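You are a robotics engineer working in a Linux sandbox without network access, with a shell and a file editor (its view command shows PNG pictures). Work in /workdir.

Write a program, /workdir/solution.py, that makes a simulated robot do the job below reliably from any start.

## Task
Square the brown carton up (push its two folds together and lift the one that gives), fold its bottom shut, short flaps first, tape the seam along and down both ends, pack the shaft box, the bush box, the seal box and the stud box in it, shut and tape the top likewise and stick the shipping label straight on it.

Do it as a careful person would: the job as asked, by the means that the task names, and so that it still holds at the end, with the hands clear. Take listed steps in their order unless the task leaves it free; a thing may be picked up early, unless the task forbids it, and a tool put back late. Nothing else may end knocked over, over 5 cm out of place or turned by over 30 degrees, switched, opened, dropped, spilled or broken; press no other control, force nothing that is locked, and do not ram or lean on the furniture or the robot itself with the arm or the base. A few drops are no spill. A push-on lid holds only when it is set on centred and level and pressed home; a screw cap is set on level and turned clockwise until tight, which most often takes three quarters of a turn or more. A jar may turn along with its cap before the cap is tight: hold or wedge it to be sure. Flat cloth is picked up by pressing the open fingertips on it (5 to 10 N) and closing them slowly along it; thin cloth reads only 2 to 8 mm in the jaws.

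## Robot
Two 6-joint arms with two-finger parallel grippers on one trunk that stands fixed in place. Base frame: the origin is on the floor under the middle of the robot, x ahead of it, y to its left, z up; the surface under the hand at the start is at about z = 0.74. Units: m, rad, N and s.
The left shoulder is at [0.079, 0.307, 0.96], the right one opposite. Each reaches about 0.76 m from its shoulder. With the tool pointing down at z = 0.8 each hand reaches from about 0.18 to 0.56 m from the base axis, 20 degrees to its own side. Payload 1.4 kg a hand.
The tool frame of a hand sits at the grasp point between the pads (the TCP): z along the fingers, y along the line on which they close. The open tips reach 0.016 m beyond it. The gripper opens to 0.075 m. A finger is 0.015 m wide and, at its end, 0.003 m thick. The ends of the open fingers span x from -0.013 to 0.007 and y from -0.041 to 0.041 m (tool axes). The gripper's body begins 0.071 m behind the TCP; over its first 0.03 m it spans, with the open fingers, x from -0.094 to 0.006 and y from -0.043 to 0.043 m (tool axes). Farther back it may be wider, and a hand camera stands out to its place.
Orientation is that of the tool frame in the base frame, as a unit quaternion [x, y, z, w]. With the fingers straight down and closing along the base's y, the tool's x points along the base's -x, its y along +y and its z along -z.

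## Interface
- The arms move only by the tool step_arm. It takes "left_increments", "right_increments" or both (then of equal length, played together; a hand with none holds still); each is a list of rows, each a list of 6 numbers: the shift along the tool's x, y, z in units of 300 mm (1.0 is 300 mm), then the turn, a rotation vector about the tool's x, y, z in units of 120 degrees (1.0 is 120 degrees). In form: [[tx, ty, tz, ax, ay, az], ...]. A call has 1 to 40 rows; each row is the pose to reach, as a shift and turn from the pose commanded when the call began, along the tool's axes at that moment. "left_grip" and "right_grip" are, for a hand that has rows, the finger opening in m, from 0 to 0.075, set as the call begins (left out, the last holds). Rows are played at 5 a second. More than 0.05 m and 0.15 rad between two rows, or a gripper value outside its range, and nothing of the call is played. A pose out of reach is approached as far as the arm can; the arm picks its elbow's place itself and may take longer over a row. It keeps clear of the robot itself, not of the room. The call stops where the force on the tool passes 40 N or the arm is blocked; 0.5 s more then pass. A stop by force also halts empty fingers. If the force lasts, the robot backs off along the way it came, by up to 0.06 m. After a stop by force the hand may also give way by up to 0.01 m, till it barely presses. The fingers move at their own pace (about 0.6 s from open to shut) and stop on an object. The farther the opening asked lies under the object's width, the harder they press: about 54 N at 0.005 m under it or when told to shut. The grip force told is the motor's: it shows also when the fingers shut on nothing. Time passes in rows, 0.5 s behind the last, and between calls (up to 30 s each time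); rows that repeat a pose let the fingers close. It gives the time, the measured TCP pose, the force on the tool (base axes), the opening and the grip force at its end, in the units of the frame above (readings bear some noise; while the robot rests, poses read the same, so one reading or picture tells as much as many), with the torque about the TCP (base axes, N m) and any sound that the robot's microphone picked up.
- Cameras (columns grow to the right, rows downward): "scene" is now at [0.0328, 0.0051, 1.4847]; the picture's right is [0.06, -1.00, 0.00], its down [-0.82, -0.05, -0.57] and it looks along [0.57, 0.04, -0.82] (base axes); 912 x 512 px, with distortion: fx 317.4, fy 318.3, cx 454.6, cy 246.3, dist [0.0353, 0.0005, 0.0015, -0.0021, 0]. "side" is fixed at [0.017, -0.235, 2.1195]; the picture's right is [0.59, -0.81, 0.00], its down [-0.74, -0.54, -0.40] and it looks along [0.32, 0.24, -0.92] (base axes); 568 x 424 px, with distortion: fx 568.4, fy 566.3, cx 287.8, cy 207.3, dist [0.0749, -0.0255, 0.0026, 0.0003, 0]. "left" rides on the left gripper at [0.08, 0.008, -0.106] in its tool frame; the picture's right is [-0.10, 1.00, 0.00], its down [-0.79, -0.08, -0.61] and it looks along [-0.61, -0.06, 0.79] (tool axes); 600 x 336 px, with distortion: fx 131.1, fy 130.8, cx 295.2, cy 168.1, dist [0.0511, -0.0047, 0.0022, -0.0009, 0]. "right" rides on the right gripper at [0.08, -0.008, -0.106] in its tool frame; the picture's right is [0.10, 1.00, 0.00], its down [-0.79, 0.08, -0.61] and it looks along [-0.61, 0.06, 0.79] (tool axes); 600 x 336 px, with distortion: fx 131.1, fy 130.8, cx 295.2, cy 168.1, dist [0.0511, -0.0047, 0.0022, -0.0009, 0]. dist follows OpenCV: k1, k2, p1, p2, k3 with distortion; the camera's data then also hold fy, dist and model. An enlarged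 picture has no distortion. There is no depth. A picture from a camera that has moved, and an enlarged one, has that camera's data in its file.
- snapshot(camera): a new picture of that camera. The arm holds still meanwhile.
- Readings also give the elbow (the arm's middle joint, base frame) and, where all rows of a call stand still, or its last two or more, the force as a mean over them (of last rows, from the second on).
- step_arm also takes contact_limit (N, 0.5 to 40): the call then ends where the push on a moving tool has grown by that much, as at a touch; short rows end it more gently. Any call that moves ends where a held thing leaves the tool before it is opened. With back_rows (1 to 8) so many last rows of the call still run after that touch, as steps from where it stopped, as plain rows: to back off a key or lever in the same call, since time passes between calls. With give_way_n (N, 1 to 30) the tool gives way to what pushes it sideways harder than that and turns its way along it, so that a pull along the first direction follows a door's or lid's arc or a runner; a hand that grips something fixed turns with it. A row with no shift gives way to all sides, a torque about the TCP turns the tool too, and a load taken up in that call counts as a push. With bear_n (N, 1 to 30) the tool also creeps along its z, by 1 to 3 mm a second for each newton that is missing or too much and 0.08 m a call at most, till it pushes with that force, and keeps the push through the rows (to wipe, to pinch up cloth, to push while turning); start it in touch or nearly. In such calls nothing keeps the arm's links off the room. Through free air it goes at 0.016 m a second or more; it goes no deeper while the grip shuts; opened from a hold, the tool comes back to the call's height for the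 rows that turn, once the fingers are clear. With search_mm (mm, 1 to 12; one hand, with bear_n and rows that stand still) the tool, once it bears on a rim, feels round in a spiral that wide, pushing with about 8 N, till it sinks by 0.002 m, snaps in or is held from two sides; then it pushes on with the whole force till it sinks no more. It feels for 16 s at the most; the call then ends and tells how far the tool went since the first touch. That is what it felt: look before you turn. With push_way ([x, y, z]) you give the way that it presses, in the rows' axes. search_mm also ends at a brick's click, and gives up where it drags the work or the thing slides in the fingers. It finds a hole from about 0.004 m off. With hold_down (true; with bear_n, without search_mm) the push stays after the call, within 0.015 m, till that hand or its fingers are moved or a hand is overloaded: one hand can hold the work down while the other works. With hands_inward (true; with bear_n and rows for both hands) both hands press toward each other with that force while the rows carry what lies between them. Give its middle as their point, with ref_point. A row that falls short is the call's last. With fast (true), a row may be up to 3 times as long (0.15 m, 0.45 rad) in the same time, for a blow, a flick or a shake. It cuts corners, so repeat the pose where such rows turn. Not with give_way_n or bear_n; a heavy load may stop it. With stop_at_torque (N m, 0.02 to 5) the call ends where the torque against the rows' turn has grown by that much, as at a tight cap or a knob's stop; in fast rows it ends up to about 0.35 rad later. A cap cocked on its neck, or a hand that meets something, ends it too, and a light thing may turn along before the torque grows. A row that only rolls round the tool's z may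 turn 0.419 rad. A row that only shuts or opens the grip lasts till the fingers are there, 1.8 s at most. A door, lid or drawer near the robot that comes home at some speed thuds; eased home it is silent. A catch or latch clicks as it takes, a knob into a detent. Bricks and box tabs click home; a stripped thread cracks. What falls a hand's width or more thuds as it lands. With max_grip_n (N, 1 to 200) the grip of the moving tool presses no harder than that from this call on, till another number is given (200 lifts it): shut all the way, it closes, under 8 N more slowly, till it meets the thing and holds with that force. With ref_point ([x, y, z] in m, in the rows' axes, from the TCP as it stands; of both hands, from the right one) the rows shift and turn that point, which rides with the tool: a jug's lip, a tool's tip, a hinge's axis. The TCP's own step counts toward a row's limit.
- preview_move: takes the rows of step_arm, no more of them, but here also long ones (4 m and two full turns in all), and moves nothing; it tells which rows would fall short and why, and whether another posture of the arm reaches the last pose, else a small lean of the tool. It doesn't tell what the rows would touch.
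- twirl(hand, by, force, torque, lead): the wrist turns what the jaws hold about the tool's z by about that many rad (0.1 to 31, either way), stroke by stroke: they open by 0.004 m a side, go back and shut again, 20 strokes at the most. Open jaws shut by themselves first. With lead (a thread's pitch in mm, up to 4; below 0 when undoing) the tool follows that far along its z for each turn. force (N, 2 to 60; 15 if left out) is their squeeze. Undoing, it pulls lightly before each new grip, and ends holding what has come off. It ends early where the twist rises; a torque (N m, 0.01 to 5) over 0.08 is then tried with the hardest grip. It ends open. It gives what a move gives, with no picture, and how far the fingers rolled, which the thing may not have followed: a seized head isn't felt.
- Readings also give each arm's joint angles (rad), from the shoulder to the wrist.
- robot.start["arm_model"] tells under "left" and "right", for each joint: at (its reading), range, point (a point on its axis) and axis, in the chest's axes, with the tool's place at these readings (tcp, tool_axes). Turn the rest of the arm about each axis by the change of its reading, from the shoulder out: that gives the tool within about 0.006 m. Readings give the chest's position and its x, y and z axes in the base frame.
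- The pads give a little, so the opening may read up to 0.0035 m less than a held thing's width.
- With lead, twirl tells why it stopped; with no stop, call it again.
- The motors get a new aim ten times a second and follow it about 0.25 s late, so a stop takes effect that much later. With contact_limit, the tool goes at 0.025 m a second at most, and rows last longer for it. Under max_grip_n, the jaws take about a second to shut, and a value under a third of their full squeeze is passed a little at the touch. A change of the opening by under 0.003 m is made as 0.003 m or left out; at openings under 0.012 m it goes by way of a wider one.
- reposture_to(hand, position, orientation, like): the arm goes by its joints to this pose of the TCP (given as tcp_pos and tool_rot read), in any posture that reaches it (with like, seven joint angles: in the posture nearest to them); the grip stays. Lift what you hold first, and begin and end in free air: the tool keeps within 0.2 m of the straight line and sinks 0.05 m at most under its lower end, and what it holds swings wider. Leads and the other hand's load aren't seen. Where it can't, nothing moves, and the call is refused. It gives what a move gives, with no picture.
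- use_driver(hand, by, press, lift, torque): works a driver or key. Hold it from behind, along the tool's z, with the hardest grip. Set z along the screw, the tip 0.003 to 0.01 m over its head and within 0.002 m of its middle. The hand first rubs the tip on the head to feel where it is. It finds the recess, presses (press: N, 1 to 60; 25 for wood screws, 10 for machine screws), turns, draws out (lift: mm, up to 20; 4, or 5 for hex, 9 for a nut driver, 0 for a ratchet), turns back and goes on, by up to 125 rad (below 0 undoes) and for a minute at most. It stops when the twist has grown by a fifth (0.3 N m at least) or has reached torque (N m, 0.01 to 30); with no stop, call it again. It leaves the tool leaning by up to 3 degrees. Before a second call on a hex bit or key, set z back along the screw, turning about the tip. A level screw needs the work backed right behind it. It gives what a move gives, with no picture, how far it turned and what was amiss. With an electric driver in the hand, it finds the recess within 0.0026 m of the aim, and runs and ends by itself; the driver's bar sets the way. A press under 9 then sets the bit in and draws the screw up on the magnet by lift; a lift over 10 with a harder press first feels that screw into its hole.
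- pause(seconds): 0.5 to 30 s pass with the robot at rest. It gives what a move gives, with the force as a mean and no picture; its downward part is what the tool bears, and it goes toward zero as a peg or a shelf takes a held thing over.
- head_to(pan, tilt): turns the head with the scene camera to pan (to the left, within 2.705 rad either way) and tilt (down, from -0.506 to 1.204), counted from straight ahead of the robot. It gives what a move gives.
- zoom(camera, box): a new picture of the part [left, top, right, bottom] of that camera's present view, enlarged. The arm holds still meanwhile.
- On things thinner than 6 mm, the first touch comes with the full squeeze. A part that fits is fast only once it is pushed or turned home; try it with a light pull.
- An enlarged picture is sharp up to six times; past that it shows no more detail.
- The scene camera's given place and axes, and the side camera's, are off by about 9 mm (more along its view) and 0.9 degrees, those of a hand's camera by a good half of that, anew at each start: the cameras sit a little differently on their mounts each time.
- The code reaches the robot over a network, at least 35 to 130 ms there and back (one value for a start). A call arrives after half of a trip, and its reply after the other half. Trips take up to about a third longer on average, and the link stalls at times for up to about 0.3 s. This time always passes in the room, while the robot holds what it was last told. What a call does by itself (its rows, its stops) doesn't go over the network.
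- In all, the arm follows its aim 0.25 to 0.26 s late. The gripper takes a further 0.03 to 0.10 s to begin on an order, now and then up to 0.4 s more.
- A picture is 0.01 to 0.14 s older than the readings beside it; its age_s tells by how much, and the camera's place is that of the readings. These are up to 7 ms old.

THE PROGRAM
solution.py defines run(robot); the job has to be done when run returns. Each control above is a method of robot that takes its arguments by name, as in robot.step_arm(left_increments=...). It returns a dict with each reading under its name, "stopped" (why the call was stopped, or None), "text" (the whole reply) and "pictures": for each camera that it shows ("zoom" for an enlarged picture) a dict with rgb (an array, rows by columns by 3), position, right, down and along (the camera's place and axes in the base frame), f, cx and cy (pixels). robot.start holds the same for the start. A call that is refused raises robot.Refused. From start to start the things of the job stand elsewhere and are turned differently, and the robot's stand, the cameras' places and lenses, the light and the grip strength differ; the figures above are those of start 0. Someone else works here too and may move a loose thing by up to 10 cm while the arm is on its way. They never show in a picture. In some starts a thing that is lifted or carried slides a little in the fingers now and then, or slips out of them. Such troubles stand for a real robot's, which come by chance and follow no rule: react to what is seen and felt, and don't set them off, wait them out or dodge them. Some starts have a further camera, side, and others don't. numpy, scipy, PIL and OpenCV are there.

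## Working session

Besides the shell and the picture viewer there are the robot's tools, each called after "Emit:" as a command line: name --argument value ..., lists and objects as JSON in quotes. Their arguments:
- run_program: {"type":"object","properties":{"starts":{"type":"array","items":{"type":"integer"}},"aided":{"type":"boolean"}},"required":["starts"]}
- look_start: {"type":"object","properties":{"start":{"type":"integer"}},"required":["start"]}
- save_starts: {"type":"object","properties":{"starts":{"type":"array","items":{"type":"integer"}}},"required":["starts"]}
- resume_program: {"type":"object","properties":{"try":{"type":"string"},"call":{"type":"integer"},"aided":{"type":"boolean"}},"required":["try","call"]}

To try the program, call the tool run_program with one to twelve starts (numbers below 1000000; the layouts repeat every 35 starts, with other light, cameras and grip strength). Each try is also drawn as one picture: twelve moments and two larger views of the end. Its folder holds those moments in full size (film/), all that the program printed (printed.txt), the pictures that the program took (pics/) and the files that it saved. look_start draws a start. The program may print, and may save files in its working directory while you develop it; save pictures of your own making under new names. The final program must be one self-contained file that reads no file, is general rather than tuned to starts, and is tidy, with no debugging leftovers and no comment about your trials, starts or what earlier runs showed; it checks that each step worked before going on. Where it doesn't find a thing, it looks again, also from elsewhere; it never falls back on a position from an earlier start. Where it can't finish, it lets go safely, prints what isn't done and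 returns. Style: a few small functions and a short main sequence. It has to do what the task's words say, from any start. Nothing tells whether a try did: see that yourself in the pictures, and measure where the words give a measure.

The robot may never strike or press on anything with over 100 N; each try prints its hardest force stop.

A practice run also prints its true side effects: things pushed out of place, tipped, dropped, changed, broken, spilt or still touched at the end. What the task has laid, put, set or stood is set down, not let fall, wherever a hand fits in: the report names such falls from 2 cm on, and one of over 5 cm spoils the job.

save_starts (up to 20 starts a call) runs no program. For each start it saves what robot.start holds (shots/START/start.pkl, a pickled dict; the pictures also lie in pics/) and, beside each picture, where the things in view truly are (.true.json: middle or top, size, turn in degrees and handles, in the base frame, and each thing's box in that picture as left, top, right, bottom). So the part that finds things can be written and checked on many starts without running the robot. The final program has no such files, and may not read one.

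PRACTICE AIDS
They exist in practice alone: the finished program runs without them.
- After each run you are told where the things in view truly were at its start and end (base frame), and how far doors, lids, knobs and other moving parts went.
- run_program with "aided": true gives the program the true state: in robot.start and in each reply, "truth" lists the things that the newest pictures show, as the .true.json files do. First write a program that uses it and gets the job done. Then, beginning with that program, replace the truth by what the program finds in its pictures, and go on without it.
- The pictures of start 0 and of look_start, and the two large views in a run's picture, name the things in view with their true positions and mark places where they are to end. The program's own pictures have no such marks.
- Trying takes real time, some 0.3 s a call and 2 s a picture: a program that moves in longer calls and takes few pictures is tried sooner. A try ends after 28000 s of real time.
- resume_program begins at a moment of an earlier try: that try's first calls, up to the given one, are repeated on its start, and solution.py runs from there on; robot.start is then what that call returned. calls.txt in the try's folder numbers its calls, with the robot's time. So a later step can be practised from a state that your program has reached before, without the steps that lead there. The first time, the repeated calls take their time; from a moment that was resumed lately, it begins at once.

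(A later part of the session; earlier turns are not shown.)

```bash
cd /workdir && sed -n 1,330p src/e_job.py
```

```text
# ---------------------------------------------------------------- picking and placing

ABOVE = 0.055 * Z


def pick(rig, hand, name, grasp, width, force):
    """Takes a thing by this grasp (a pose in its frame) and lifts it a little; False if the jaws missed it."""
    T = rig.places[name] @ grasp
    rig.travel(hand, moved(T, ABOVE), min(0.075, width + 0.03))
    rig.track({hand: [moved(T, 0.04 * Z), T]}, cap=3)
    rig.grip(hand, 0, force)
    rig.shift(**{hand: 0.035 * Z})
    if abs(rig.opening(hand) - width) > 0.007:
        rig.move({hand: T})
        rig.grip(hand, 0.075)
        rig.shift(**{hand: ABOVE})
        return False
    rig.load[hand] = balls_of(name, np.linalg.inv(grasp))
    del rig.blocks[name]
    return True


def release(rig, hand, name, place, spread=0.03):
    rig.grip(hand, min(0.075, rig.opening(hand) + spread))
    rig.load[hand] = NOTHING
    note(rig, name, place)


def set_down(rig, hand, name, grasp, place):
    T = place @ grasp
    rig.travel(hand, moved(T, 0.04 * Z), step=0.03)
    rig.track({hand: moved(T, 0.015 * Z)}, tries=2)
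    rig.move({hand: [moved(rig.told[hand], -0.015 * Z), moved(T, -0.002 * Z)]}, 0.008)
    release(rig, hand, name, place)
    rig.shift(**{hand: ABOVE + 0.01 * Z})


def on_table(rig, points):
    """How far the outermost of these points lies inside the table's edges."""
    return -clearance(np.c_[points[:, :2], np.full((len(points), 2), [-1, 0])][:, None], [rig.table]).max()


def spots(xs, ys, yaws, z=TABLE):
    return [flat(x, y, yaw, z) for x in xs for y in ys for yaw in yaws]


def drag(rig, start, goal, height, reach):
    """Slides the carton with a fingertip of each hand pressed on its top; reach gives their places along it."""
    path = [between(start, goal, s) for s in np.linspace(0, 1, 9)]
    touches, others = {}, [None] * 3
    for hand, along in zip(HANDS, reach):
        def balls(poses):
            return arm_balls(hand, np.array([joints(hand, T) for T in poses[::4]]), hand_balls(0))

        def room(poses):
            apart = min(clearance(mine[None], [], theirs)[0] for mine, theirs in zip(balls(poses), others))
            return min(0.02, apart - 0.01, rig.rate(hand, [moved(T, up * Z) for T in poses[::4] for up in (0.01, 0.04)], ('carton',)))

        touches[hand] = best([[tip(put(T, [0, along, height]), aim(-azimuth * SIGN[hand], lean)) for T in path]
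                              for lean in (25, 10, 40, 55) for azimuth in (45, 20, 70, 0)], room, -0.005)
        others = balls(touches[hand])
    for hand, poses in touches.items():
        rig.travel(hand, moved(poses[0], 0.04 * Z), 0)
    rig.track({hand: moved(poses[0], 0.012 * Z) for hand, poses in touches.items()}, cap=3)
    rig.move({hand: poses[0] for hand, poses in touches.items()}, 0.01)
    way = {hand: unit(tip_of(poses[-1]) - tip_of(poses[0]) + 1e-6 * Z) for hand, poses in touches.items()}
    rig.move({hand: [pushing(hand, poses[0], -4 * Z)] + [pushing(hand, T, 2 * way[hand] - 4 * Z) for T in poses]
              for hand, poses in touches.items()}, 0.01)
    rig.shift(left=0.05 * Z, right=0.05 * Z)


# ---------------------------------------------------------------- the gun

TAPING_GRASP = pose(HANDLE, aim(180))


def plain_grasp(lean):
    return pose(HANDLE, aim(0, lean))


def gun_room(rig, place, grasps):
    """Room to spare for the gun at this place, and for the hand at these grasps."""
    balls = balls_of('gun', moved(place, 0.012 * Z))
    room = clearance(balls[None], rig.obstacles(('gun', 'table')))[0]
    return min(room, on_table(rig, balls[6:]), *(rig.rate('right', moved(place @ G, up * Z), ('gun',), 0.05) + 0.3 * (up - 0.01) for G in grasps for up in (0.01, 0.05)))


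def take_gun(rig, grasp):
    for _ in range(3):
        find_gun(rig)
        if pick(rig, 'right', 'gun', grasp, 0.022, 200):
            return
        rig.retire('right')
    raise Trouble('the tape gun could not be taken')


def turning_place(rig, C, height, lean):
    """The room at the place on the carton where the gun can lie so that the hand can take it either way round, and that place."""
    def room(T):
        poses = [moved(T @ G, up * Z) for G in (plain_grasp(lean), TAPING_GRASP) for up in (0.02, 0.055)]
        spare = 0.1 * margin('right', poses)
        return spare if spare < 0 else min(clearance(balls_of('gun', T)[None], rig.obstacles(('gun', 'carton', 'table')))[0], rig.rate('right', poses, ('gun', 'carton'), 0.05))

    xs, ys = ((-0.06, -0.03, 0), np.arange(-0.24, 0.04, 0.03)) if height < 0.05 else ((-0.03, 0), (-0.06, -0.03, 0, 0.03))
    places = [pose(put(C, [x, y, height]), turn(Z, yaw)) @ pose([-0.03, 0, 0]) for x in xs for y in ys for yaw in range(-100, -20, 10)]
    return max(((room(T), T) for T in places), key=lambda pair: pair[0])


def park_gun(rig):
    """Lays the gun, held for taping, as far to the right as there is room."""
    places = spots(np.arange(0.25, 0.6, 0.03), np.arange(-0.63, -0.1, 0.03), range(75, 300, 15))
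    places = sorted((T for T in places if margin('right', T @ TAPING_GRASP) > 0.12), key=lambda T: balls_of('gun', T)[:, 1].max())
    place = next((T for T in places if gun_room(rig, T, [TAPING_GRASP]) > 0.012), None)
    if place is None:
        raise Trouble('there is no room for the tape gun')
    set_down(rig, 'right', 'gun', TAPING_GRASP, place)


def home_lean(rig, ignore=()):
    return best((0, 15, 30), lambda lean: min(0.015, rig.rate('right', [moved(rig.places['gun home'] @ plain_grasp(lean), up * Z) for up in (0, 0.065)], ('gun', 'table') + ignore)))


def ready_gun(rig):
    """Turns the gun round, since the wrist can tape with it only when it holds it back to front."""
    lean = home_lean(rig)
    place = turning_place(rig, rig.places['carton'], 0.012, lean)[1]
    take_gun(rig, plain_grasp(lean))
    set_down(rig, 'right', 'gun', plain_grasp(lean), place)
    take_gun(rig, TAPING_GRASP)
    park_gun(rig)


def return_gun(rig):
    """Slides the finished carton to where the label can be put on, and turns the gun round on it again."""
    park_gun(rig)
    lean, home = home_lean(rig, ('carton',)), balls_of('gun', rig.places['gun home'])[None]
    goals = [C for C in spots((0.44, 0.48), (0.05, 0.09, 0.13), (25, 0, 90))
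             if standing_room(rig, C, 0.1) > 0.01 and clearance(home, [block(C, *SHAPES['top shut'][0])])[0] > 0.03]
    goals = [C for yaw in (25, 0, 90) for C in goals if abs(yaw_of(C) - yaw) < 1 and turning_place(rig, C, CREASE['top'] + 0.003, lean)[0] > 0.008]
    goal = best([next(C for C in goals if round(yaw_of(C)) == yaw) for yaw in {round(yaw_of(C)) for C in goals}], lambda C: 200 - label_plan(rig, label_places(C))[0])
    slide_shut(rig, 'top', goal, lambda C, tries: gap(C, goal)[0] < 0.02 and gap(C, goal)[1] < 0.15)
    rig.retire('left')
    take_gun(rig, TAPING_GRASP)
    set_down(rig, 'right', 'gun', TAPING_GRASP, turning_place(rig, rig.places['carton'], CREASE['top'] + 0.003, lean)[1])
    take_gun(rig, plain_grasp(lean))
    set_down(rig, 'right', 'gun', plain_grasp(lean), rig.places['gun home'])


# ---------------------------------------------------------------- squaring and turning

def at_fold(C, hand, point, lean=45):
    return C @ tip(point, turn(X, -lean * SIGN[hand]) @ aim(0))


def fold_at(angle):
    """The right fold of the carton as it is opened."""
    return np.array([0, -0.12, 0.004]) + 0.168 * turn(X, -angle) @ -Y


def clamp(C, hand, centre, pitch, out=0.0):
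    """Fingertips against an end wall."""
    R = turn(Y, pitch) @ axes(turn(X, -78 * SIGN[hand]) @ -Z, Z)
    return C @ tip(centre + (0.12 + out) * SIGN[hand] * Y - 0.005 * R[:, 0], R)


# For each quarter turn: the tilts (0 is bottom up), how far the bottom reaches, the grip point and the jaws' opening.
TURNS = {1: ((-90, 0), DEPTH + FLAP, np.array([0, 0, 0.02]), 0.05),
         2: ((0, -90), DEPTH + 0.004, np.array([0.02, 0, 0]), 0.05),
         3: ((-90, -180), DEPTH + 0.004, np.array([0.02, 0, 0.01]), 0.035)}


def quarter_turn(number, start, goal):
    """Frames, grip points and angles by which the carton is turned."""
    tilts, bottom, grip, _ = TURNS[number]

    def height(tilt):
        up = np.cos(np.radians(tilt))
        return max(-up * bottom, up * (DEPTH + FLAP)) + 0.089 * abs(np.sin(np.radians(tilt)))

    shares = np.r_[0, np.linspace(0, 1, 10), 1]
    lifts = np.r_[0, np.full(10, 0.03), 0]
    turned = shares * (tilts[1] - tilts[0])
    return [(between(start, goal, s), (height(tilts[0] + a) + lift) * Z + turn(Y, a) @ grip, a + 90 * (number > 1))
            for s, a, lift in zip(shares, turned, lifts)]


def turn_plan(rig, number, start, goal, ignore=()):
    """The room that a quarter turn leaves, and each hand's best roll for it."""
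    stages, rolls, spare = quarter_turn(number, start, goal), {}, 1

    def rate(hand, roll):
        poses = [clamp(C, hand, p, a + roll) for C, p, a in stages[4:9:2]]
        poses += [clamp(C, hand, p, a + roll, out) for C, p, a in (stages[0], stages[-1]) for out in (0, 0.02)]
        return rig.rate(hand, poses, ('carton',) + ignore, TURNS[number][3])

    for hand in HANDS[::-1]:
        room, rolls[hand] = max((rate(hand, roll), roll) for roll in (-90, -75, -60, -45))
        spare = min(spare, room)
        if spare < -0.01:
            break
    return spare, rolls


def stations():
    """Places where the carton faces the robot, so that both hands reach it alike."""
    return [flat(x, y, np.degrees(np.arctan2(y, x - 0.06)) + skew)
            for x in (0.39, 0.42, 0.45, 0.48) for y in np.arange(0, 0.21, 0.03) for skew in (-6, -3, 0, 3)]


def outline(C, low, high):
    return put(C, [[x, y, 0] for x in (low[0], high[0]) for y in (low[1], high[1])])


def standing_room(rig, C, half):
    """Room round the carton that reaches so far across, and how safely it stands on the table."""
    rim = np.vstack([rod([x, -0.125, 0.03], [x, 0.125, 0.03], 0, 4) for x in (-half, half)])
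    return min(clearance(np.c_[put(C, rim[:, :3]), rim[:, 3]][None], rig.obstacles(('carton', 'table', *BOXES)))[0],
               on_table(rig, outline(C, [-0.07, -0.125], [0.07, 0.125])) - 0.02)


def rate_station(rig, C):
    room = min(standing_room(rig, C, 0.137), 0.01 + 0.1 * swing_poses(C, C, 'bottom')[0])
    return room if room < 0 else min(room, *(turn_plan(rig, n, C, C, tuple(BOXES))[0] for n in TURNS))


def rate_bench(rig, C):
    """How well the open carton stands for folding its short flaps and for packing."""
    return min(standing_room(rig, C, 0.1), 0.1 * swing_poses(C, C, 'bottom')[0], 0.1 * margin('left', inside(C, 'stud box', -0.036, 0.012, 0.02, 0)),
               rig.rate('left', long_flap(C, 'top', 'left', -1, 0, 0.025, 0.03), ('carton', *BOXES)),
               *(short_flap_skew(rig, C, end, hand)[0] for hand in HANDS for end in CREASE))


def rate_squaring(rig, C, station):
    boxes = tuple(BOXES)
    poses = {'left': [at_fold(C, 'left', [0, 0.14, 0.02]), at_fold(C, 'left', [0, 0.12, 0.03], 62)],
             'right': [at_fold(C, 'right', [0, -0.31, 0.02]), cradle(C, 10, 0.06), cradle(C, 90), cradle(C, 135)]}
    rim = np.vstack([rod([x, -0.29, 0.02], [x, 0.12, 0.02], 0, 9) for x in (-0.137, 0, 0.137)])
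    room = clearance(np.c_[put(C, rim[:, :3]), rim[:, 3]][None], rig.obstacles(boxes + ('carton', 'table')))[0]
    spare = min(room, on_table(rig, outline(C, [-0.05, -0.29], [0.05, 0.14])) - 0.01,
                *(rig.rate(hand, poses[hand], boxes + ('carton', 'table')) for hand in HANDS))
    return spare if spare < -0.003 else min(spare, turn_plan(rig, 1, C, station, boxes)[0])


def choose_places(rig):
    """Where the carton is turned, where its flaps are folded, where it is taped and where it is squared."""
    now = rig.places['carton']
    station = best(stations(), lambda C: min(rate_station(rig, C), 0.01) - 0.02 * gap(C, flat(0.44, 0, 0))[0], -0.005)
    bench = best([station] + spots((0.39, 0.42, 0.45), (0, 0.04, 0.08), (0, 8)), lambda C: min(rate_bench(rig, C), 0.01) - 0.01 * gap(C, station)[0], 0)
    options = spots(np.arange(0.38, 0.49, 0.02), np.arange(0, 0.22, 0.03), range(-1, 24, 6))
    squaring = best(options, lambda C: min(rate_squaring(rig, C, station), 0.01) - 0.01 * gap(C, now)[0], -0.003)
    rig.places.update(station=station, bench=bench, squaring=squaring, **{end + ' taping': taping_place(rig, end, bench) for end in CREASE})


LEFT_FOLD, RUN_UP, JAWS = 0.121 * Y, 0.016 * Y, 0.028


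def squeeze(C, right, fold, force, left_lean=38, lift=1):
    """Commands under which the right hand, at this pose, pushes its fold toward the left fingertip."""
    way = C[:3, :3] @ unit(LEFT_FOLD - fold) * force
    return {'left': pushing('left', at_fold(C, 'left', LEFT_FOLD, left_lean), -way * [0.85, 0.85, 0] - (4 + 0.15 * force) * Z),
            'right': pushing('right', right, way + lift * Z)}


def span(rig):
    return np.linalg.norm(tip_of(rig.at('left')) - tip_of(rig.at('right')))


def nudge(C, jaws, angle, out=0.0):
    """The right hand with its upper fingertip in the middle of the fold; at angle 0 the lower one is on the table."""
    reach = (jaws / 2 + 0.003) * np.sqrt(0.5)
    return at_fold(C, 'right', fold_at(angle) + [0, -0.002 - reach - out, reach - 0.006])


def meet_folds(rig, C, jaws):
    """Stands the left fingertip on the table as a stop and pushes the carton up to it; C is where it then lies."""
    poses = {'left': at_fold(C, 'left', LEFT_FOLD, 38), 'right': nudge(C, jaws, 0, 0.03)}
    for hand, T in poses.items():
        rig.travel(hand, moved(T, 0.035 * Z), jaws * (hand == 'right'))
    rig.track({hand: moved(T, 0.012 * Z) for hand, T in poses.items()}, cap=3)
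    rig.move({hand: [T, pushing(hand, T, -(7 if hand == 'left' else 3) * Z)] for hand, T in poses.items()}, 0.008)
    hover = (rig.at('right')[2, 3] - poses['right'][2, 3] + 0.002) * Z
    rig.track({'right': [moved(nudge(C, jaws, 0, out), hover) for out in (0.03, 0.015)]}, cap=2, step=0.008)
    log('hover', hover[2], rig.at('right')[2, 3] - poses['right'][2, 3] - hover[2], tip_of(rig.at('left'))[2])
    return rig.move(squeeze(C, moved(nudge(C, jaws, 0), hover), fold_at(0), 10, lift=0), 0.006)


def crack_open(rig, C, jaws):
    """Pushes the folds together and lifts the right one a little, so that it stays ajar; False if the carton stayed flat."""
    if not meet_folds(rig, C, jaws):
        return False
    before = span(rig)
    for stages in (((2, 24), (2, 24), (5, 24), (5, 24), (9, 22)), ((16, 16), (22, 12), (27, 10))):
        steps = [squeeze(C, nudge(C, jaws, angle), fold_at(angle), force) for angle, force in stages]
        rig.move({hand: [step[hand] for step in steps] for hand in HANDS}, 0.008)
        log('crack', find_shear(rig, C), round(1000 * (span(rig) - before), 1))
        if span(rig) < before - 0.025:
            return False
    gave = span(rig) < before - 0.005
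    rig.move(squeeze(C, nudge(C, jaws, 14), fold_at(14), 6), 0.01)
    rig.move({'left': [at_fold(C, 'left', LEFT_FOLD, 38)] * 2, 'right': [nudge(C, jaws, 4, 0.002), nudge(C, jaws, 6, 0.035)]}, 0.01)
    log('cracked', gave, find_shear(rig, C))
    return gave


def cradle(C, angle, out=0.0):
    """The right jaws, open by JAWS, astride the right fold."""
    below = max(angle, 45)
    lower = JAWS * np.sqrt(0.5) / np.sin(np.radians(below)) * turn(X, -below) @ Y
    return at_fold(C, 'right', fold_at(angle) + lower + JAWS / 2 * turn(X, -45) @ Z - out * Y)


def lift_fold(rig, C, angles):
    steps = [squeeze(C, cradle(C, a), fold_at(a), np.interp(a, [10, 16, 22, 30, 45, 90], [18, 15, 12, 9, 6.5, 4.5]),
                     np.interp(a, [10, 30, 75, 105], [38, 45, 45, 62])) for a in angles]
    rig.insist({hand: [step[hand] for step in steps] for hand in HANDS}, 0.009)
    log('lift', angles[-1], find_shear(rig, C), rig.at('right')[:3, 3] - cradle(C, angles[-1])[:3, 3], tip_of(rig.at('left')) - put(C, LEFT_FOLD), round(span(rig), 3))


def square_up(rig):
    """Opens the carton and bends it past square, so that it springs back to square."""
    for jaws in (0.007, 0.01, 0.004, 0.007):
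        C = find_carton(rig, 'flat') @ pose(RUN_UP)
        if not crack_open(rig, C, jaws):
            rig.shift(left=0.05 * Z, right=0.05 * Z)
            continue
        rig.move({'right': [cradle(C, 10, 0.06), cradle(C, 10, 0.06)]}, 0.02, grip={'right': 0.07})
        rig.move({'right': cradle(C, 10)}, 0.012)
        rig.grip('right', JAWS)
```

```bash
cd /workdir && sed -n 330,660p src/e_job.py
```

```text
        rig.grip('right', JAWS)
        for angles in ((11,), (16,), (22,), (30,), (45,)):
            lift_fold(rig, C, angles)
        if find_shear(rig, C) > 25:
            break
        rig.insist({'left': [at_fold(C, 'left', LEFT_FOLD)] * 3, 'right': [cradle(C, 25, 0.02), cradle(C, 10, 0.01), cradle(C, 10, 0.06)]}, 0.01)
        rig.shift(left=0.05 * Z, right=0.05 * Z)
    else:
        raise Trouble('the carton would not open')
    for angles in ((60, 75), (90, 105), (120,), (130,)):
        lift_fold(rig, C, angles)
    rig.call('pause', seconds=30)
    rig.insist({'right': [cradle(C, a) for a in (120, 105, 90)] + [backed(cradle(C, 85), 0.04)]}, 0.012)
    rig.insist({'left': at_fold(C, 'left', LEFT_FOLD + [0, 0.03, 0.004], 62)}, 0.012)
    rig.shift(left=C[:3, :3] @ [0, 0.03, 0.06])
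    log('square', find_shear(rig, C))
    if abs(find_shear(rig, C) - 90) > 15:
        raise Trouble('the carton is not square')


def turn_over(rig, number, before, after):
    """Turns the carton by a quarter between both hands and sets it down at the station."""
    start = find_carton(rig, before)
    spare, rolls = turn_plan(rig, number, start, rig.places['station'])
    log('turn', number, spare, rolls)
    if spare < -0.01:
        raise Trouble('the carton stands where it cannot be turned')
    plan = quarter_turn(number, start, rig.places['station'])

    def poses(stages, out=0.0, force=0.0):
        return {hand: [pushing(hand, clamp(C, hand, p, a + rolls[hand], out), -force * SIGN[hand] * C[:3, 1]) for C, p, a in stages] for hand in HANDS}

    for hand, (T,) in poses(plan[:1], 0.02).items():
        rig.travel(hand, T, TURNS[number][3])
    rig.move(poses(plan[:1]), 0.012)
    for stages in (plan[:1] + plan[:2], plan[2:7], plan[7:-1], plan[-1:]):
        rig.move(poses(stages, force=6), 0.011)
        log(' turning', turn_report(rig, stages[-1]))
    rig.move(poses(plan[-1:], 0.003), 0.006)
    rig.move(poses(plan[-1:], 0.035))
    note(rig, 'carton', rig.places['station'], after)


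# ---------------------------------------------------------------- the flaps

def on_flap(C, end, way, angle, R, out, aside):
    """The hand, turned by R, with its fingertip on the outside of the flap that folds this way."""
    crease = CREASE[end] * Z - way * [WIDTH, LENGTH, 0] - 0.0035 * abs(way[1]) * Z
    return C @ tip(crease + aside + turn(np.cross(Z, way), angle) @ (0.068 * Z - out * way), R)


def short_flap(C, end, hand, skew, angle, out=0.002):
    R = aim(-90 * SIGN[hand] + skew, np.interp(angle, [70, 130], [45, 15]))
    return on_flap(C, end, -SIGN[hand] * Y, angle, R, out, 0.025 * (end == 'top' and hand == 'right') * X)


def short_flap_skew(rig, C, end, hand):
    """The room that a hand has at its short flap, and how far it is best turned for it."""
    return max((min(0.012, rig.rate(hand, [short_flap(C, end, hand, skew, *at) for at in ((0, 0.04), (30, 0.06), (70,), (97,), (155,))], ('carton', *BOXES)))
                - 1e-5 * abs(skew), skew) for skew in (0, -12, 12, -24, 24))


def long_flap(C, end, hand, side, angle, out=0.003, along=0.012, azimuth=-125):
    """A fingertip on the outside of the far (side 1) or near (side -1) long flap."""
    azimuth, leans = (azimuth, [50, 45]) if side > 0 else (15, [65, 50]) if hand == 'right' else (-50, [55, 35])
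    return on_flap(C, end, -side * X, angle, aim(azimuth, np.interp(angle, [0, 90], leans)), out, SIGN[hand] * along * Y)


def bend(rig, on, spans, cap=12):
    """Bends flaps through their spans of angles; the fingertips wait for the card, so as not to slide down it."""
    angle, last = min(a for a, _ in spans.values()), max(b for _, b in spans.values())
    for _ in range(8 + int(last - angle) // 8):
        angles = {hand: np.clip(angle, *span) for hand, span in spans.items()}
        rig.track({hand: on(hand, a) for hand, a in angles.items()}, cap)
        lag = np.mean([(tip_of(on(hand, a)) - tip_of(rig.at(hand))) @ unit(tip_of(on(hand, a + 1)) - tip_of(on(hand, a - 1))) for hand, a in angles.items()]) / 0.0012
        log(' bend', round(angle), round(lag))
        if angle == last and lag < 6:
            return
        angle = min(last, angle + np.clip(20 - lag, 0, 14))


def fold_short_flaps(rig, end):
    """Bends both flaps far in and holds them, since card springs back; over the boxes a long flap traps the right one."""
    deepest = {'left': 155, 'right': 155 if end == 'bottom' else 97}

    def on(hand, *at):
        return short_flap(C, end, hand, skews[hand], *at)

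    def let_go(*hands):
        rig.insist({hand: [on(hand, a) for a in np.linspace(deepest[hand], 45, 8)] + [on(hand, 30, 0.06)] for hand in hands}, 0.025)

    def trap(hand, angle, out=0.003):
        return long_flap(C, end, hand, -1, angle, out, 0.03)

    for tries in range(4):
        C = on_bench(rig, end)
        angles = find_flaps(rig, C, end)
        if min(angles[hand] for hand in HANDS) > 76:
            return
        if tries == 3:
            raise Trouble('the short flaps would not stay in')
        skews = {hand: short_flap_skew(rig, C, end, hand)[1] for hand in HANDS}
        first = {hand: np.clip(angles[hand] - 10, -5, 70) for hand in HANDS}
        for hand in HANDS:
            rig.travel(hand, on(hand, first[hand], 0.04), 0)
        rig.track({hand: on(hand, first[hand], 0.015) for hand in HANDS}, cap=3)
        ahead = max(HANDS, key=first.get)
        if abs(first['left'] - first['right']) > 25:
            first[ahead] = 97
            bend(rig, on, {ahead: (angles[ahead], 97)})
        bend(rig, on, {hand: (first[hand], deepest[hand]) for hand in HANDS})
        rig.call('pause', seconds=30)
        if end == 'top':
            let_go('left')
            rig.travel('left', trap('left', 0, 0.025))
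            bend(rig, trap, {'left': (0, 70)}, 8)
            let_go('right')
            rig.move({'left': [trap('left', 45), trap('left', 25, 0.04)]})
        else:
            let_go(*HANDS)


def swing_poses(start, goal, end):
    """The left jaws round the far flap's edge on the way from start to goal, and the margin that the joints keep."""
    options = [[between(start, goal, s) @ pose([WIDTH, along, CREASE[end] + 0.072 + 0.004 * (lean > 70)], aim(-90, lean)) for s in np.linspace(0, 1, 6)]
               for along, lean in ((0.06, 50), (0.06, 62), (0.03, 62), (0.03, 68), (0.02, 75))]
    return max(((min(0.15, margin('left', poses + [moved(poses[k], 0.04 * Z) for k in (0, -1)])), poses) for poses in options), key=lambda pair: pair[0])


def swing_to(rig, end, goal):
    """Slides and turns the open carton by its far flap."""
    for _ in range(3):
        C = find_carton(rig, end + ' open')
        distance, angle = gap(C, goal)
        if distance < 0.015 and angle < 0.08:
            return C
        poses = swing_poses(C, goal, end)[1]
        rig.travel('left', moved(poses[0], 0.04 * Z), 0.07)
        rig.track({'left': [moved(poses[0], 0.025 * Z), poses[0]]}, cap=3)
        rig.grip('left', 0)
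        rig.track({'left': poses[1:] + poses[-1:]}, cap=6, step=0.012)
        rig.grip('left', 0.05)
        rig.shift(left=0.045 * Z)
        note(rig, 'carton', goal, end + ' open')
    return find_carton(rig, end + ' open')


def on_bench(rig, end):
    C = find_carton(rig, end + ' open')
    return C if rate_bench(rig, C) > 0.003 or find_flaps(rig, C, end)['left'] > 76 else swing_to(rig, end, rig.places['bench'])


def fold_long_flaps(rig, end):
    """Turns the carton to where it is taped, and bends both long flaps down."""
    def on(hand, angle, out=0.003):
        return long_flap(C, end, hand, SIGN[hand], angle, out, azimuth=azimuth)

    rig.retire('right')
    C = swing_to(rig, end, rig.places[end + ' taping'])
    for tries in range(4):
        angles = find_flaps(rig, C, end)
        first = {'left': angles['far'], 'right': angles['near']}
        if tries and min(first.values()) > 40:
            return note(rig, 'carton', C, end + ' ajar')
        if tries == 3:
            raise Trouble('the long flaps would not stay down')
        azimuth = best((-155, -145, -135, -125, -115), lambda a: min(0.012, rig.rate('left', [long_flap(C, end, 'left', 1, *at, azimuth=a) for at in ((0, 0.035), (35, 0.05), (88,))], ('carton',))) - 1e-5 * a, -0.01)
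        log('azimuth', azimuth)
        for hand in HANDS[::-1]:
            rig.travel(hand, on(hand, first[hand], 0.035), 0)
        rig.track({hand: on(hand, first[hand], 0.015) for hand in HANDS}, cap=3)
        if abs(first['left'] - first['right']) > 25:
            for hand in sorted(HANDS, key=first.get, reverse=True):
                bend(rig, on, {hand: (first[hand] - 5, 88)})
                rig.move({hand: pushing(hand, on(hand, 88), -11 * Z)}, 0.012)
        else:
            bend(rig, on, {hand: (first[hand] - 5, 88) for hand in HANDS})
        rig.call('pause', seconds=5)
        rig.move({hand: [on(hand, a) for a in (75, 62, 50)] + [on(hand, 35, 0.05)] for hand in HANDS}, 0.02)
        C = find_carton(rig, end + ' open')


# ---------------------------------------------------------------- taping

def gun_on(C, end, along, up, tilt):
    """The right hand's pose with the roller's middle at this place on the seam's plane."""
    R = turn(X, tilt) @ np.column_stack([-Z, -Y, -X])
    return C @ pose([0, along, CREASE[end] + 0.0035 + up] - R @ ROLLER, R) @ TAPING_GRASP


def press_on(C, end, across, along, azimuth, lean, up=0.0):
    return C @ tip([across, along, CREASE[end] + 0.0035 + up], aim(azimuth, lean))


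FIRST_HOLD = (0, 0.07, -90, 60)
STROKE = ((-0.165, -0.06, -3), (-0.162, 0.035, -3), (0, 0.012, -25), (0.12, 0.012, -48), (0.137, -0.065, -48), (0.15, -0.06, -22))


def side_hold(rig, C, end):
    """How the left hand best holds the carton while the gun goes down its left end, and the room it has then."""
    gun = np.vstack([hand_balls(0.022), balls_of('gun', np.linalg.inv(TAPING_GRASP))])
    right = arm_balls('right', np.array([joints('right', gun_on(C, end, *at)) for at in STROKE[2:]]), gun).reshape(-1, 4)
    holds = [(0.066, along, azimuth - yaw_of(C), lean) for along in (0.04, 0.08) for azimuth in (-100, -85, -70) for lean in (55, 70)]
    holds = [hold for hold in holds if rig.rate('left', [press_on(C, end, *hold, up) for up in (0, 0.05)], ('carton', *BOXES)) > 0.01]
    rooms = [clearance(arm_balls('left', joints('left', press_on(C, end, *hold)), hand_balls(0.03)), [], right)[0] for hold in holds]
    return max(zip(rooms, holds), default=(-1, None))


def taping_place(rig, end, station):
    def score(C):
        ignore = ('carton', 'table', 'gun') + tuple(BOXES)
        hold = press_on(C, end, *FIRST_HOLD)
        spare = min(0.025, standing_room(rig, C, 0.1),
                    rig.rate('right', [gun_on(C, end, *at) for at in STROKE], ignore, 0.022, balls_of('gun', np.linalg.inv(TAPING_GRASP))),
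                    0.2 * swing_poses(C, C, end)[0], rig.rate('left', [pushing('left', hold, -16 * Z), moved(hold, 0.085 * Z)], ignore, 0.055),
                    *(rig.rate(hand, [long_flap(C, end, hand, SIGN[hand], *at) for at in ((0, 0.035), (35, 0.05), (88,))], ignore) for hand in HANDS))
        return spare if spare < 0 else min(spare, side_hold(rig, C, end)[0] - 0.01) + 0.002 * (1 - gap(C, station)[1])

    return best(spots(np.arange(0.42, 0.55, 0.03), np.arange(-0.03, 0.16, 0.03), range(45, 76, 10)), score, 0)


def hold_down(rig, C, end, hold, stages):
    """Presses on the top with both left fingers, through stages of height and opening."""
    rig.travel('left', press_on(C, end, *hold, stages[0][0]), stages[0][1])
    for up, opening in stages[1:]:
        rig.track({'left': press_on(C, end, *hold, up)}, cap=12, grip={'left': opening})
    rig.move({'left': pushing('left', press_on(C, end, *hold, 0.003), -16 * Z)}, 0.01)
    log('hold', tip_of(rig.at('left'))[2] - C[2, 3] - CREASE[end] - 0.0035, rig.force('left'), flaps(truth(rig)))


class Stroke:
    """The roller's run over the carton; what it touches and what the camera sees tell how far off the readings are."""

    def __init__(self, rig, C, end):
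        self.rig, self.C, self.end = rig, C, end
        self.error, self.doubt = np.zeros(3), 0.015 ** 2 * np.eye(3)
        self.sag, self.pull = np.zeros(6), np.zeros(3)

    def seam(self):
        return moved(self.C, (CREASE[self.end] + 0.0035) * Z)

    def place(self):
        """Where the roller's middle is, across, along and above the seam."""
        return put(np.linalg.inv(self.seam()), put(self.rig.at('right') @ np.linalg.inv(TAPING_GRASP), ROLLER) + self.error)

    def learn(self, ways, point):
        """Takes in that the roller's middle lies level with the point in each of these ways."""
        ways = np.atleast_2d(ways)
        self.doubt += 0.004 ** 2 * np.eye(3)
        gain = self.doubt @ ways.T @ np.linalg.inv(ways @ self.doubt @ ways.T + 0.002 ** 2 * np.eye(len(ways)))
        self.error += gain @ ways @ (point - put(self.seam(), self.place()))
        self.doubt -= gain @ ways @ self.doubt

    def sight(self):
        found = find_roller(self.rig, put(self.seam(), self.place()))
        if found is not None:
            self.learn(*found)

    def roll(self, along, up, tilt, push=(0, 0), tries=1, step=0.01):
        """Runs the roller to this place, pushing along and up with these forces and pulling as the tape asks."""
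        free, R = np.r_[0, push] == 0, self.C[:3, :3]
        T = moved(gun_on(self.C, self.end, along, up, tilt), -self.error)
        gun, q = T @ np.linalg.inv(TAPING_GRASP), joints('right', T)
        J = R.T @ jacobian('right', q, put(gun, ROLLER))
        for _ in range(tries):
            self.pull *= free
            lead = J.T @ (self.pull + np.r_[0, push]) / STIFFNESS + lead_for('right', T, 4.5 * Z, put(gun, [0.03, 0, 0.029]))
            self.rig.insist({'right': tool('right', q + lead + self.sag)}, step)
            miss = free * ([0, along, up] - self.place())
            self.pull = np.clip(self.pull + 0.7 * np.linalg.solve(J / STIFFNESS @ J.T, miss), -9, 9)
            log('roll', (along, up, tilt), push, roller_report(self.rig, self.C, self.end), 'est', (self.place() * 1000).round(), 'pull', self.pull.round(1), self.rig.heard[-12:])
            if np.linalg.norm(miss) < 0.004:
                break
        return T

    def settle(self, *at):
        """Goes to a place in free air and learns how far the arm sags there."""
        T = self.roll(*at, step=0.02)
        self.sag += 0.8 * (joints('right', T) - joints('right', self.rig.at('right')))
        self.pull = np.zeros(3)

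    def touch(self, along, up, tilt, push):
        """Bears on the carton and learns where its face is."""
        self.roll(along, up, tilt, push)
        k = 1 if push[0] else 2
        if abs(self.place()[k] - (along, up)[k - 1]) > 0.028:
            raise Trouble('the roller missed the carton')
        self.learn(self.C[:3, k], put(self.seam(), [0, along, up]))
        self.roll(along, self.place()[2] if k == 1 else up, tilt, push)


def tape(rig, end):
    """Lays one strip up the right end, along the seam and down the left end, and cuts it."""
    take_gun(rig, TAPING_GRASP)
    C = find_carton(rig, end + ' ajar')
    hold_down(rig, C, end, FIRST_HOLD, ((0.085, 0.075), (0.048, 0.075), (0.036, 0.062), (0.025, 0.053), (0.014, 0.048), (0.005, 0.045)))
    C = find_carton(rig, end + ' shut')
    rig.travel('right', gun_on(C, end, -0.15, 0.05, -3), step=0.035)
    stroke, rig.heard, wall = Stroke(rig, C, end), '', 0.1365
    stroke.settle(-0.16, 0.03, -3)
    stroke.sight()
    stroke.roll(-0.163, -0.064, -3, tries=2, step=0.02)
    stroke.touch(-wall, -0.064, -3, (7, 0))
    for up in (-0.035, -0.005):
        stroke.roll(-wall, up, -3, (7, 0))
    stroke.roll(-wall, 0.028, -3, tries=3)
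    stroke.sight()
    stroke.roll(-0.109, 0.028, -3, tries=4)
    stroke.touch(-0.109, 0.0125, -3, (0, -7))
    stroke.sight()
    for along, tilt in ((-0.08, -6), (-0.05, -10), (-0.02, -15)):
        stroke.roll(along, 0.0125, tilt, (0, -7))
    rig.shift(left=0.05 * Z)
    hold_down(rig, C, end, side_hold(rig, C, end)[1], ((0.04, 0.03), (0.01, 0.03)))
    stroke.C = find_carton(rig, end + ' shut')
    for along, tilt in ((0.02, -28), (0.05, -40), (0.08, -48)):
        stroke.sight()
        stroke.roll(along, 0.0125, tilt, (0, -7))
    stroke.touch(0.09, 0.0125, -48, (0, -7))
    stroke.sight()
    stroke.roll(0.113, 0.0125, -48, (0, -7), tries=2)
    stroke.roll(0.152, 0.018, -48, tries=3)
    stroke.roll(0.15, -0.013, -48, tries=3)
    stroke.touch(wall, -0.013, -48, (-7, 0))
    for up in (-0.04, -0.064):
        stroke.roll(wall, up, -48, (-7, 0), tries=2)
    stroke.roll(wall, -0.064, -20, (-5, 0))
    stroke.pull = np.zeros(3)
    stroke.roll(0.165, -0.055, -25, step=0.015)
    stroke.roll(0.17, 0.04, -35, step=0.02)
    rig.shift(left=0.05 * Z)
```

```bash
cd /workdir && sed -n 660,970p src/e_job.py
```

```text
    rig.shift(left=0.05 * Z)
    rig.retire('left')
    log('taped', rig.heard.count('rip'), rig.heard.count('snap'), flaps(truth(rig)), tape_shot(rig, C, end))
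    find_carton(rig, end + ' shut')


def slide_shut(rig, end, goal, serves):
    """Slides the taped carton toward the goal until its place serves."""
    for tries in range(4):
        C = find_carton(rig, end + ' shut')
        if serves(C, tries):
            return
        drag(rig, C, goal, CREASE[end] + 0.003, (0.08, -0.08))
    raise Trouble('the carton could not be slid into place')


def upend(rig):
    """Brings the carton, taped at the bottom, back to the station and stands it upright."""
    park_gun(rig)
    goal = rig.places['station']
    slide_shut(rig, 'bottom', goal, lambda C, tries: turn_plan(rig, 2, C, goal)[0] > 0.002 - 0.002 * tries)
    turn_over(rig, 2, 'bottom shut', 'lying')
    turn_over(rig, 3, 'lying', 'top open')


# ---------------------------------------------------------------- the boxes

def box_grasp(name, azimuth, lean, along=0.0):
    return pose([along, 0, max(0.021, BOXES[name][2] - 0.016)], aim(azimuth, lean))


def work_space(rig):
    """The blocks that the carton will sweep and the balls of the left hand, as far as they come near the table."""
    F, S, A, B, T = (rig.places[name] for name in ('carton', 'squaring', 'station', 'bench', 'bottom taping'))
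    blocks = [block(between(F, S, s), [-0.145, -0.3, 0], [0.145, 0.135, 0.2]) for s in (0, 0.5, 1)]
    blocks += [block(between(C, T, s), [-0.115, -0.15, 0], [0.115, 0.15, 0.2]) for s in (0, 0.5, 1) for C in (A, B)]
    blocks += [block(S, [-0.145, 0, 0], [0.145, 0.19, 0.2]), block(A, [-0.16, -0.15, 0], [0.16, 0.15, 0.2]),
               block(B, [0, -0.3, 0], [0.45, 0.17, 0.2])]
    poses = [at_fold(S, 'left', LEFT_FOLD + out * Y, lean) for out in (0, 0.03) for lean in (45, 62)]
    for number, start in ((1, S), (2, A), (3, A)):
        roll = turn_plan(rig, number, start, A, tuple(BOXES))[1].get('left', -60)
        poses += [clamp(C, 'left', p, a + roll, 0.01) for C, p, a in quarter_turn(number, start, A)]
    balls = arm_balls('left', np.array([joints('left', T) for T in poses]), hand_balls(0.04)).reshape(-1, 4) + [0, 0, 0, 0.015]
    return blocks, balls[balls[:, 2] - balls[:, 3] < TABLE + 0.05]


def stands_clear(name, place, space):
    return clearance(balls_of(name, place)[None], *space)[0]


def box_grasps(rig, name, place, leans=(0, 15, -15, 30, 45), along=0.0, least=0.003):
    """Those of the grasps with these leans that the arm can make at this place of the box, the best first."""
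    grasps = [pose(R=turn(Z, flip)) @ box_grasp(name, 0, lean, along) for lean in leans for flip in (0, 180)]
    opening = min(0.075, BOXES[name][1] + 0.03)
    rated = [(rig.rate('left', [moved(place @ G, up * Z) for up in (0.005, 0.065)], (name,), opening), G) for G in grasps]
    return [G for spare, G in sorted(rated, key=lambda pair: -min(pair[0], 0.008)) if spare > least]


def packing_grasps(rig, name, place, least=0.003):
    return box_grasps(rig, name, place, PACKING[name][2:3], PACKING[name][3], least)


def is_free(rig, name, place, room):
    balls = balls_of(name, moved(place, 0.005 * Z))
    return on_table(rig, balls) > min(0.02, on_table(rig, balls_of(name, rig.places[name]))) and clearance(balls[None], rig.obstacles((name, 'table')))[0] > room


def carry_box(rig, name, space):
    """Takes a box to the nearest free place outside the space, lying so that it can be packed from there."""
    B = rig.places[name]
    grasps = box_grasps(rig, name, B)
    places = spots(np.arange(0.2, 0.56, 0.025), np.arange(0.25, 0.74, 0.025), (0, -30, 30, -60, -90))
    for place in sorted(places, key=lambda T: gap(T, B)[0]) if grasps else ():
        if stands_clear(name, place, space) > 0.006 and is_free(rig, name, place, 0.025) and packing_grasps(rig, name, place, 0.007):
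            for G in grasps:
                P = place @ pose(R=turn(Z, 180 * (G[0, 0] > 0)))
                if rig.rate('left', [moved(P @ G, up * Z) for up in (0.005, 0.065)], (name,), 0.075) > 0.004:
                    if pick(rig, 'left', name, G, BOXES[name][1], 15):
                        set_down(rig, 'left', name, G, P)
                    return True
    return False


def slide_box(rig, name, place, T):
    """Slides a box to the place with the fingertips, whose pose is T, on its top."""
    end = place @ np.linalg.inv(rig.places[name]) @ T
    rig.travel('left', moved(T, 0.03 * Z), 0.022)
    rig.track({'left': moved(T, 0.012 * Z)}, cap=3, tries=2)
    rig.move({'left': [T, pushing('left', T, -8 * Z)]}, 0.01)
    log('slide', (tip_of(end) - tip_of(T)), tip_of(T), T[:3, 2])
    for share in (0, 0.3, 0.6, 1):
        if not rig.move({'left': pushing('left', between(T, end, share), 5 * unit(tip_of(end) - tip_of(T)) - 8 * Z)}, 0.01):
            break
    rig.shift(left=0.05 * Z)


def pull_box(rig, name, space):
    """Slides a box that the jaws cannot take to where they can, or else out of the space."""
    B = rig.places[name]
    away = unit((B[:3, 3] - shoulder('left')) * [1, 1, 0])
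    azimuth = np.degrees(np.arctan2(away[1], away[0]))
    top = put(B, BOXES[name][2] * Z) + 0.005 * away
    touches = [tip(top, aim(azimuth + skew, lean)) for skew in (0, -25, 25) for lean in (*range(20, 71, 5), 0, -20, -35)]
    T = best(touches, lambda T: min(0.01, rig.rate('left', [moved(T, up * Z) for up in (0.005, 0.03)], (name,), 0.022)), -1)
    places = [pose(B[:3, 3] - distance * turn(Z, way) @ away, turn(Z, twist) @ B[:3, :3])
              for distance in (0.04, 0.07, 0.1, 0.14) for twist in (0, -25, 25) for way in (0, -25, 25, -50, 50, -75, 75, -100, 100, -140, 140, 180)]
    places = [P for P in places if rig.rate('left', moved(T, 0.01 * Z), (name,), 0.022) > 0 and all(is_free(rig, name, between(B, P, s), 0.012 * s - 0.004) for s in (0.3, 0.6, 1))
              and rig.rate('left', moved(P @ np.linalg.inv(B) @ T, 0.01 * Z), (name,), 0.022) > 0.004]
    for serves in (lambda P: stands_clear(name, P, space) > 0.01 and packing_grasps(rig, name, P, 0.008),
                   lambda P: box_grasps(rig, name, P, least=0.008),
                   lambda P: stands_clear(name, P, space) > 0.015 > stands_clear(name, B, space)):
        place = next(filter(serves, places), None)
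        if place is not None:
            slide_box(rig, name, place, T)
            return True
    return False


def shift_box(rig, name, space):
    """Moves a box out of the space and within reach, or else a neighbour that hinders this."""
    if carry_box(rig, name, space) or pull_box(rig, name, space):
        return
    B = rig.places[name]
    around = space[0] + [block(flat(*B[:2, 3], 0), [-0.19, -0.1, 0], [0.1, 0.1, 0.1])], space[1]
    neighbours = [other for other in BOXES if other != name and other in rig.blocks and stands_clear(other, rig.places[other], (around[0][-1:], None)) < 0]
    if not any(way(rig, other, around) for way in (carry_box, pull_box) for other in neighbours):
        raise Trouble(f'the {name} cannot be moved')


def clear_boxes(rig, zone, space):
    """Moves the boxes that stand in the zone to outside the space."""
    for _ in range(9):
        in_the_way = [name for name in BOXES if stands_clear(name, find_box(rig, name), zone) < -0.004]
        if not in_the_way:
            return
        shift_box(rig, min(in_the_way, key=lambda name: (not box_grasps(rig, name, rig.places[name]), rig.places[name][0, 3])), space)
    raise Trouble('the boxes could not be moved out of the way')


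def clear_table(rig):
    """Slides the flat carton to where it can be squared, and moves the boxes out of the way."""
    choose_places(rig)
    goal = rig.places['squaring'] @ pose(-RUN_UP)
    least = min(0.004, rate_squaring(rig, rig.places['squaring'], rig.places['station']) - 0.001)
    for tries in range(4):
        C, space = find_carton(rig, 'flat'), work_space(rig)
        if gap(C, goal)[0] < 0.025 and rate_squaring(rig, C @ pose(RUN_UP), rig.places['station']) > least - 0.003 * tries:
            return clear_boxes(rig, space, space)
        clear_boxes(rig, (space[0][:3], None), space)
        drag(rig, C, goal, 0.01, (0.04, -0.2))
        rig.retire('right')
    raise Trouble('the flat carton could not be slid into place')


# For each box: its place across and along the carton, the hand's lean and where along the box it grips.
PACKING = {'shaft box': (0.035, -0.062, 32, -0.004), 'bush box': (-0.036, -0.074, 32, -0.012),
           'seal box': (0.035, 0.022, -8, 0.006), 'stud box': (-0.036, 0.012, -5, 0.014)}


def take_box(rig, name):
    for _ in range(6):
        grasps = packing_grasps(rig, name, find_box(rig, name))
        if not grasps:
            shift_box(rig, name, ([block(rig.places['carton'], [-0.11, -0.3, 0], [0.11, 0.16, 0.2])], None))
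        elif pick(rig, 'left', name, grasps[0], BOXES[name][1], 15):
            return
    raise Trouble(f'the {name} could not be taken')


def inside(C, name, x, y, z, side, pitch=0):
    """The left hand that holds a box at this place in the carton, tilted across and along it."""
    return C @ pose([x, y, z], turn(Y, -side) @ turn(X, -pitch) @ turn(Z, -90)) @ box_grasp(name, 0, *PACKING[name][2:])


def pack(rig, name):
    """Lowers the box into the carton, tilted as far as the arm's reach asks for."""
    across, along, lean, _ = PACKING[name]
    rig.retire('right')
    C = on_bench(rig, 'top')
    take_box(rig, name)
    above, pitch = (along + 0.01, 0) if lean > 0 else (along - 0.01, 20)

    def tilted(x, y, z, pitch=0):
        return best([inside(C, name, x, y, z, side, pitch) for side in (0, 8, 15, 22)], lambda T: min(0.2, margin('left', T)), -0.1)

    way = [tilted(0, above, 0.215, pitch), tilted(0, above, 0.14, pitch / 2), tilted(across / 3, above, 0.075), tilted(across, above, 0.045)]
    rig.travel('left', way[0], step=0.03)
    rig.track({'left': way + [tilted(across, along, 0.018)]}, cap=6)
    rig.move({'left': moved(rig.told['left'], -0.013 * Z)}, 0.006)
    release(rig, 'left', name, C @ flat(across, along, -90, 0.007), 0.012)
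    del rig.blocks[name]
    rig.insist({'left': [tilted(across, along, 0.05)] + way[2::-1]}, 0.025)
    find_packed(rig, C, name)


# ---------------------------------------------------------------- the label

def label_grasp(pitch, skew, roll, along=-0.042, up=0.0):
    """The jaws above and below the label's free end, in the label's frame."""
    return tip([along, 0, up], turn(Y, pitch) @ turn(Z, skew) @ aim(0, 90, roll))


def under_label(pitch, skew, roll):
    """The open jaws with the lower fingertip under the label's free end."""
    p = np.radians(pitch)
    return label_grasp(pitch, skew, roll, -0.042 + 0.02 * np.sin(p), 0.02 * np.cos(p) - 0.015 * np.tan(p) - 0.006)


def label_places(C):
    return [C @ flat(side * 0.045, 0, way, CREASE['top'] + 0.0035) for side in (-1, 1) for way in (90, -90)]


def label_plan(rig, places):
    """Cost, pitch, skew and roll for taking the label, and its place, the pitch and the left hand's aim for sticking it."""
    plans = [(999,)]
    for skew in range(-45, 46, 15):
        for roll in (90, -90):
            def reaches(pitch):
                T = rig.places['label'] @ under_label(pitch, skew, roll)
                return rig.rate('right', [T, backed(T, 0.035), moved(T, 0.06 * Z)], ('feeder',), 0.04) > 0.005

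            pitch = next(filter(reaches, range(10, 56, 5)), None)
            for P in places if pitch else ():
                for slope in (30, 40):
                    T = P @ label_grasp(slope, skew, roll, up=0.008)
                    if rig.rate('right', [T, moved(T, 0.07 * Z), moved(T, -0.04 * P[:3, 0])], ('carton',), 0.01) > 0.008:
                        right = arm_balls('right', joints('right', T), hand_balls(0))[0]
                        for R in (aim(azimuth, lean) for azimuth in (-40, -70, -10) for lean in (25, 45)):
                            presses = [tip(put(P, [x, 0, 0.02]), R) for x in (0.045, 0.01, -0.045)]
                            balls = arm_balls('left', np.array([joints('left', press) for press in presses[:2]]), hand_balls(0))
                            if rig.rate('left', presses, ('carton',)) > 0.008 and clearance(balls, [], right).min() > 0.015:
                                plans.append((max(pitch, 20) + 0.2 * abs(skew) + 0.3 * slope, pitch, skew, roll, P, slope, R))
                                break
    plans.sort(key=lambda plan: plan[0])
    return next(plan for plan in plans if len(plan) == 1 or rig.allows('right', backed(rig.places['label'] @ under_label(*plan[1:4]), 0.04)))


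def take_label(rig, pitch, skew, roll):
    F = find_label(rig)
    T = F @ under_label(pitch, skew, roll)
    feeder = rig.blocks['feeder']
    rig.blocks['feeder'] = [block(F, [-0.03, -0.06, -0.075], [0.085, 0.06, 0])]
    rig.travel('right', backed(T, 0.04), 0.04)
    rig.track({'right': [backed(T, 0.03), T]}, cap=3, step=0.008)
    p = np.radians(pitch)
    T = moved(rig.told['right'], 0.015 * np.tan(p) * Z)
    rig.move({'right': T}, 0.008)
    rig.move({'right': moved(T, -0.02 * np.sin(p) * F[:3, 0])}, 0.005, grip={'right': 0}, wait=5, max_grip_n=30)
    rig.move({'right': moved(rig.told['right'], 0.1 * Z)}, 0.012)
    rig.blocks['feeder'] = feeder


def press_label(rig, P, R, places):
    """Presses the label on with the left fingertip, spot by spot; the fingertip stays on the last."""
    rows = []
    for x in places:
        T = tip(put(P, [x, 0, 0]), R)
        rows += [moved(T, 0.015 * Z), T, pushing('left', T, -6 * Z), pushing('left', T, -6.1 * Z), T, moved(T, 0.015 * Z)]
    rig.move({'left': rows[:-2]}, 0.012)


def stick_label(rig, places=None):
    cost, pitch, skew, roll, P, slope, R = label_plan(rig, places or label_places(find_carton(rig, 'top shut')))
    log('label plan', cost, pitch, skew, roll, P[:3, 3], yaw_of(P), slope)
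    take_label(rig, pitch, skew, roll)
    aimed = P
    rig.load['right'] = np.array([[0, 0, 0.04, 0.035]])
    rig.travel('right', P @ label_grasp(slope, skew, roll, up=0.09), step=0.025)
    rig.load['right'] = NOTHING
    for _ in range(4):
        rig.track({'right': [aimed @ label_grasp(slope, skew, roll, up=up) for up in (0.05, 0.012)]}, cap=3, step=0.01)
        lies = find_held_label(rig, P)
        log('label lies', lies[:2, 3] - P[:2, 3], wrap(yaw_of(lies) - yaw_of(P)))
        if gap(lies, P)[0] < 0.005 and gap(lies, P)[1] < 0.025:
            break
        aimed = P @ np.linalg.inv(lies) @ aimed
        rig.move({'right': moved(rig.told['right'], 0.04 * Z)})
    rig.travel('left', tip(put(P, [0.045, 0, 0.03]), R), 0)
    press_label(rig, lies, R, (0.045, 0.025, 0.008))
    rig.grip('right', 0.012)
    rig.move({'right': [moved(rig.told['right'], 0.004 * Z - 0.04 * P[:3, 0]), moved(rig.told['right'], 0.05 * Z - 0.06 * P[:3, 0])]}, 0.008)
    rig.retire('right')
    rig.shift(left=0.015 * Z)
    press_label(rig, lies, R, (-0.012, -0.03, -0.047))
    rig.shift(left=0.05 * Z)
    rig.retire('left')
    lies = find_held_label(rig, P)
    log('label ends', lies[:2, 3] - P[:2, 3], wrap(yaw_of(lies) - yaw_of(P)))


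STEPS = (
    ('looking over the table', survey),
    ('readying the tape gun', ready_gun),
    ('clearing the table', clear_table),
    ('squaring the carton', square_up),
    ('turning it bottom up', lambda rig: turn_over(rig, 1, 'lying', 'bottom open')),
    ('folding the short bottom flaps', lambda rig: fold_short_flaps(rig, 'bottom')),
    ('folding the long bottom flaps', lambda rig: fold_long_flaps(rig, 'bottom')),
    ('taping the bottom', lambda rig: tape(rig, 'bottom')),
    ('turning it upright', upend),
    *((f'packing the {name}', lambda rig, name=name: pack(rig, name)) for name in BOXES),
    ('folding the short top flaps', lambda rig: fold_short_flaps(rig, 'top')),
    ('folding the long top flaps', lambda rig: fold_long_flaps(rig, 'top')),
    ('taping the top', lambda rig: tape(rig, 'top')),
    ('putting the tape gun back', return_gun),
    ('sticking the label on', stick_label),
)
```

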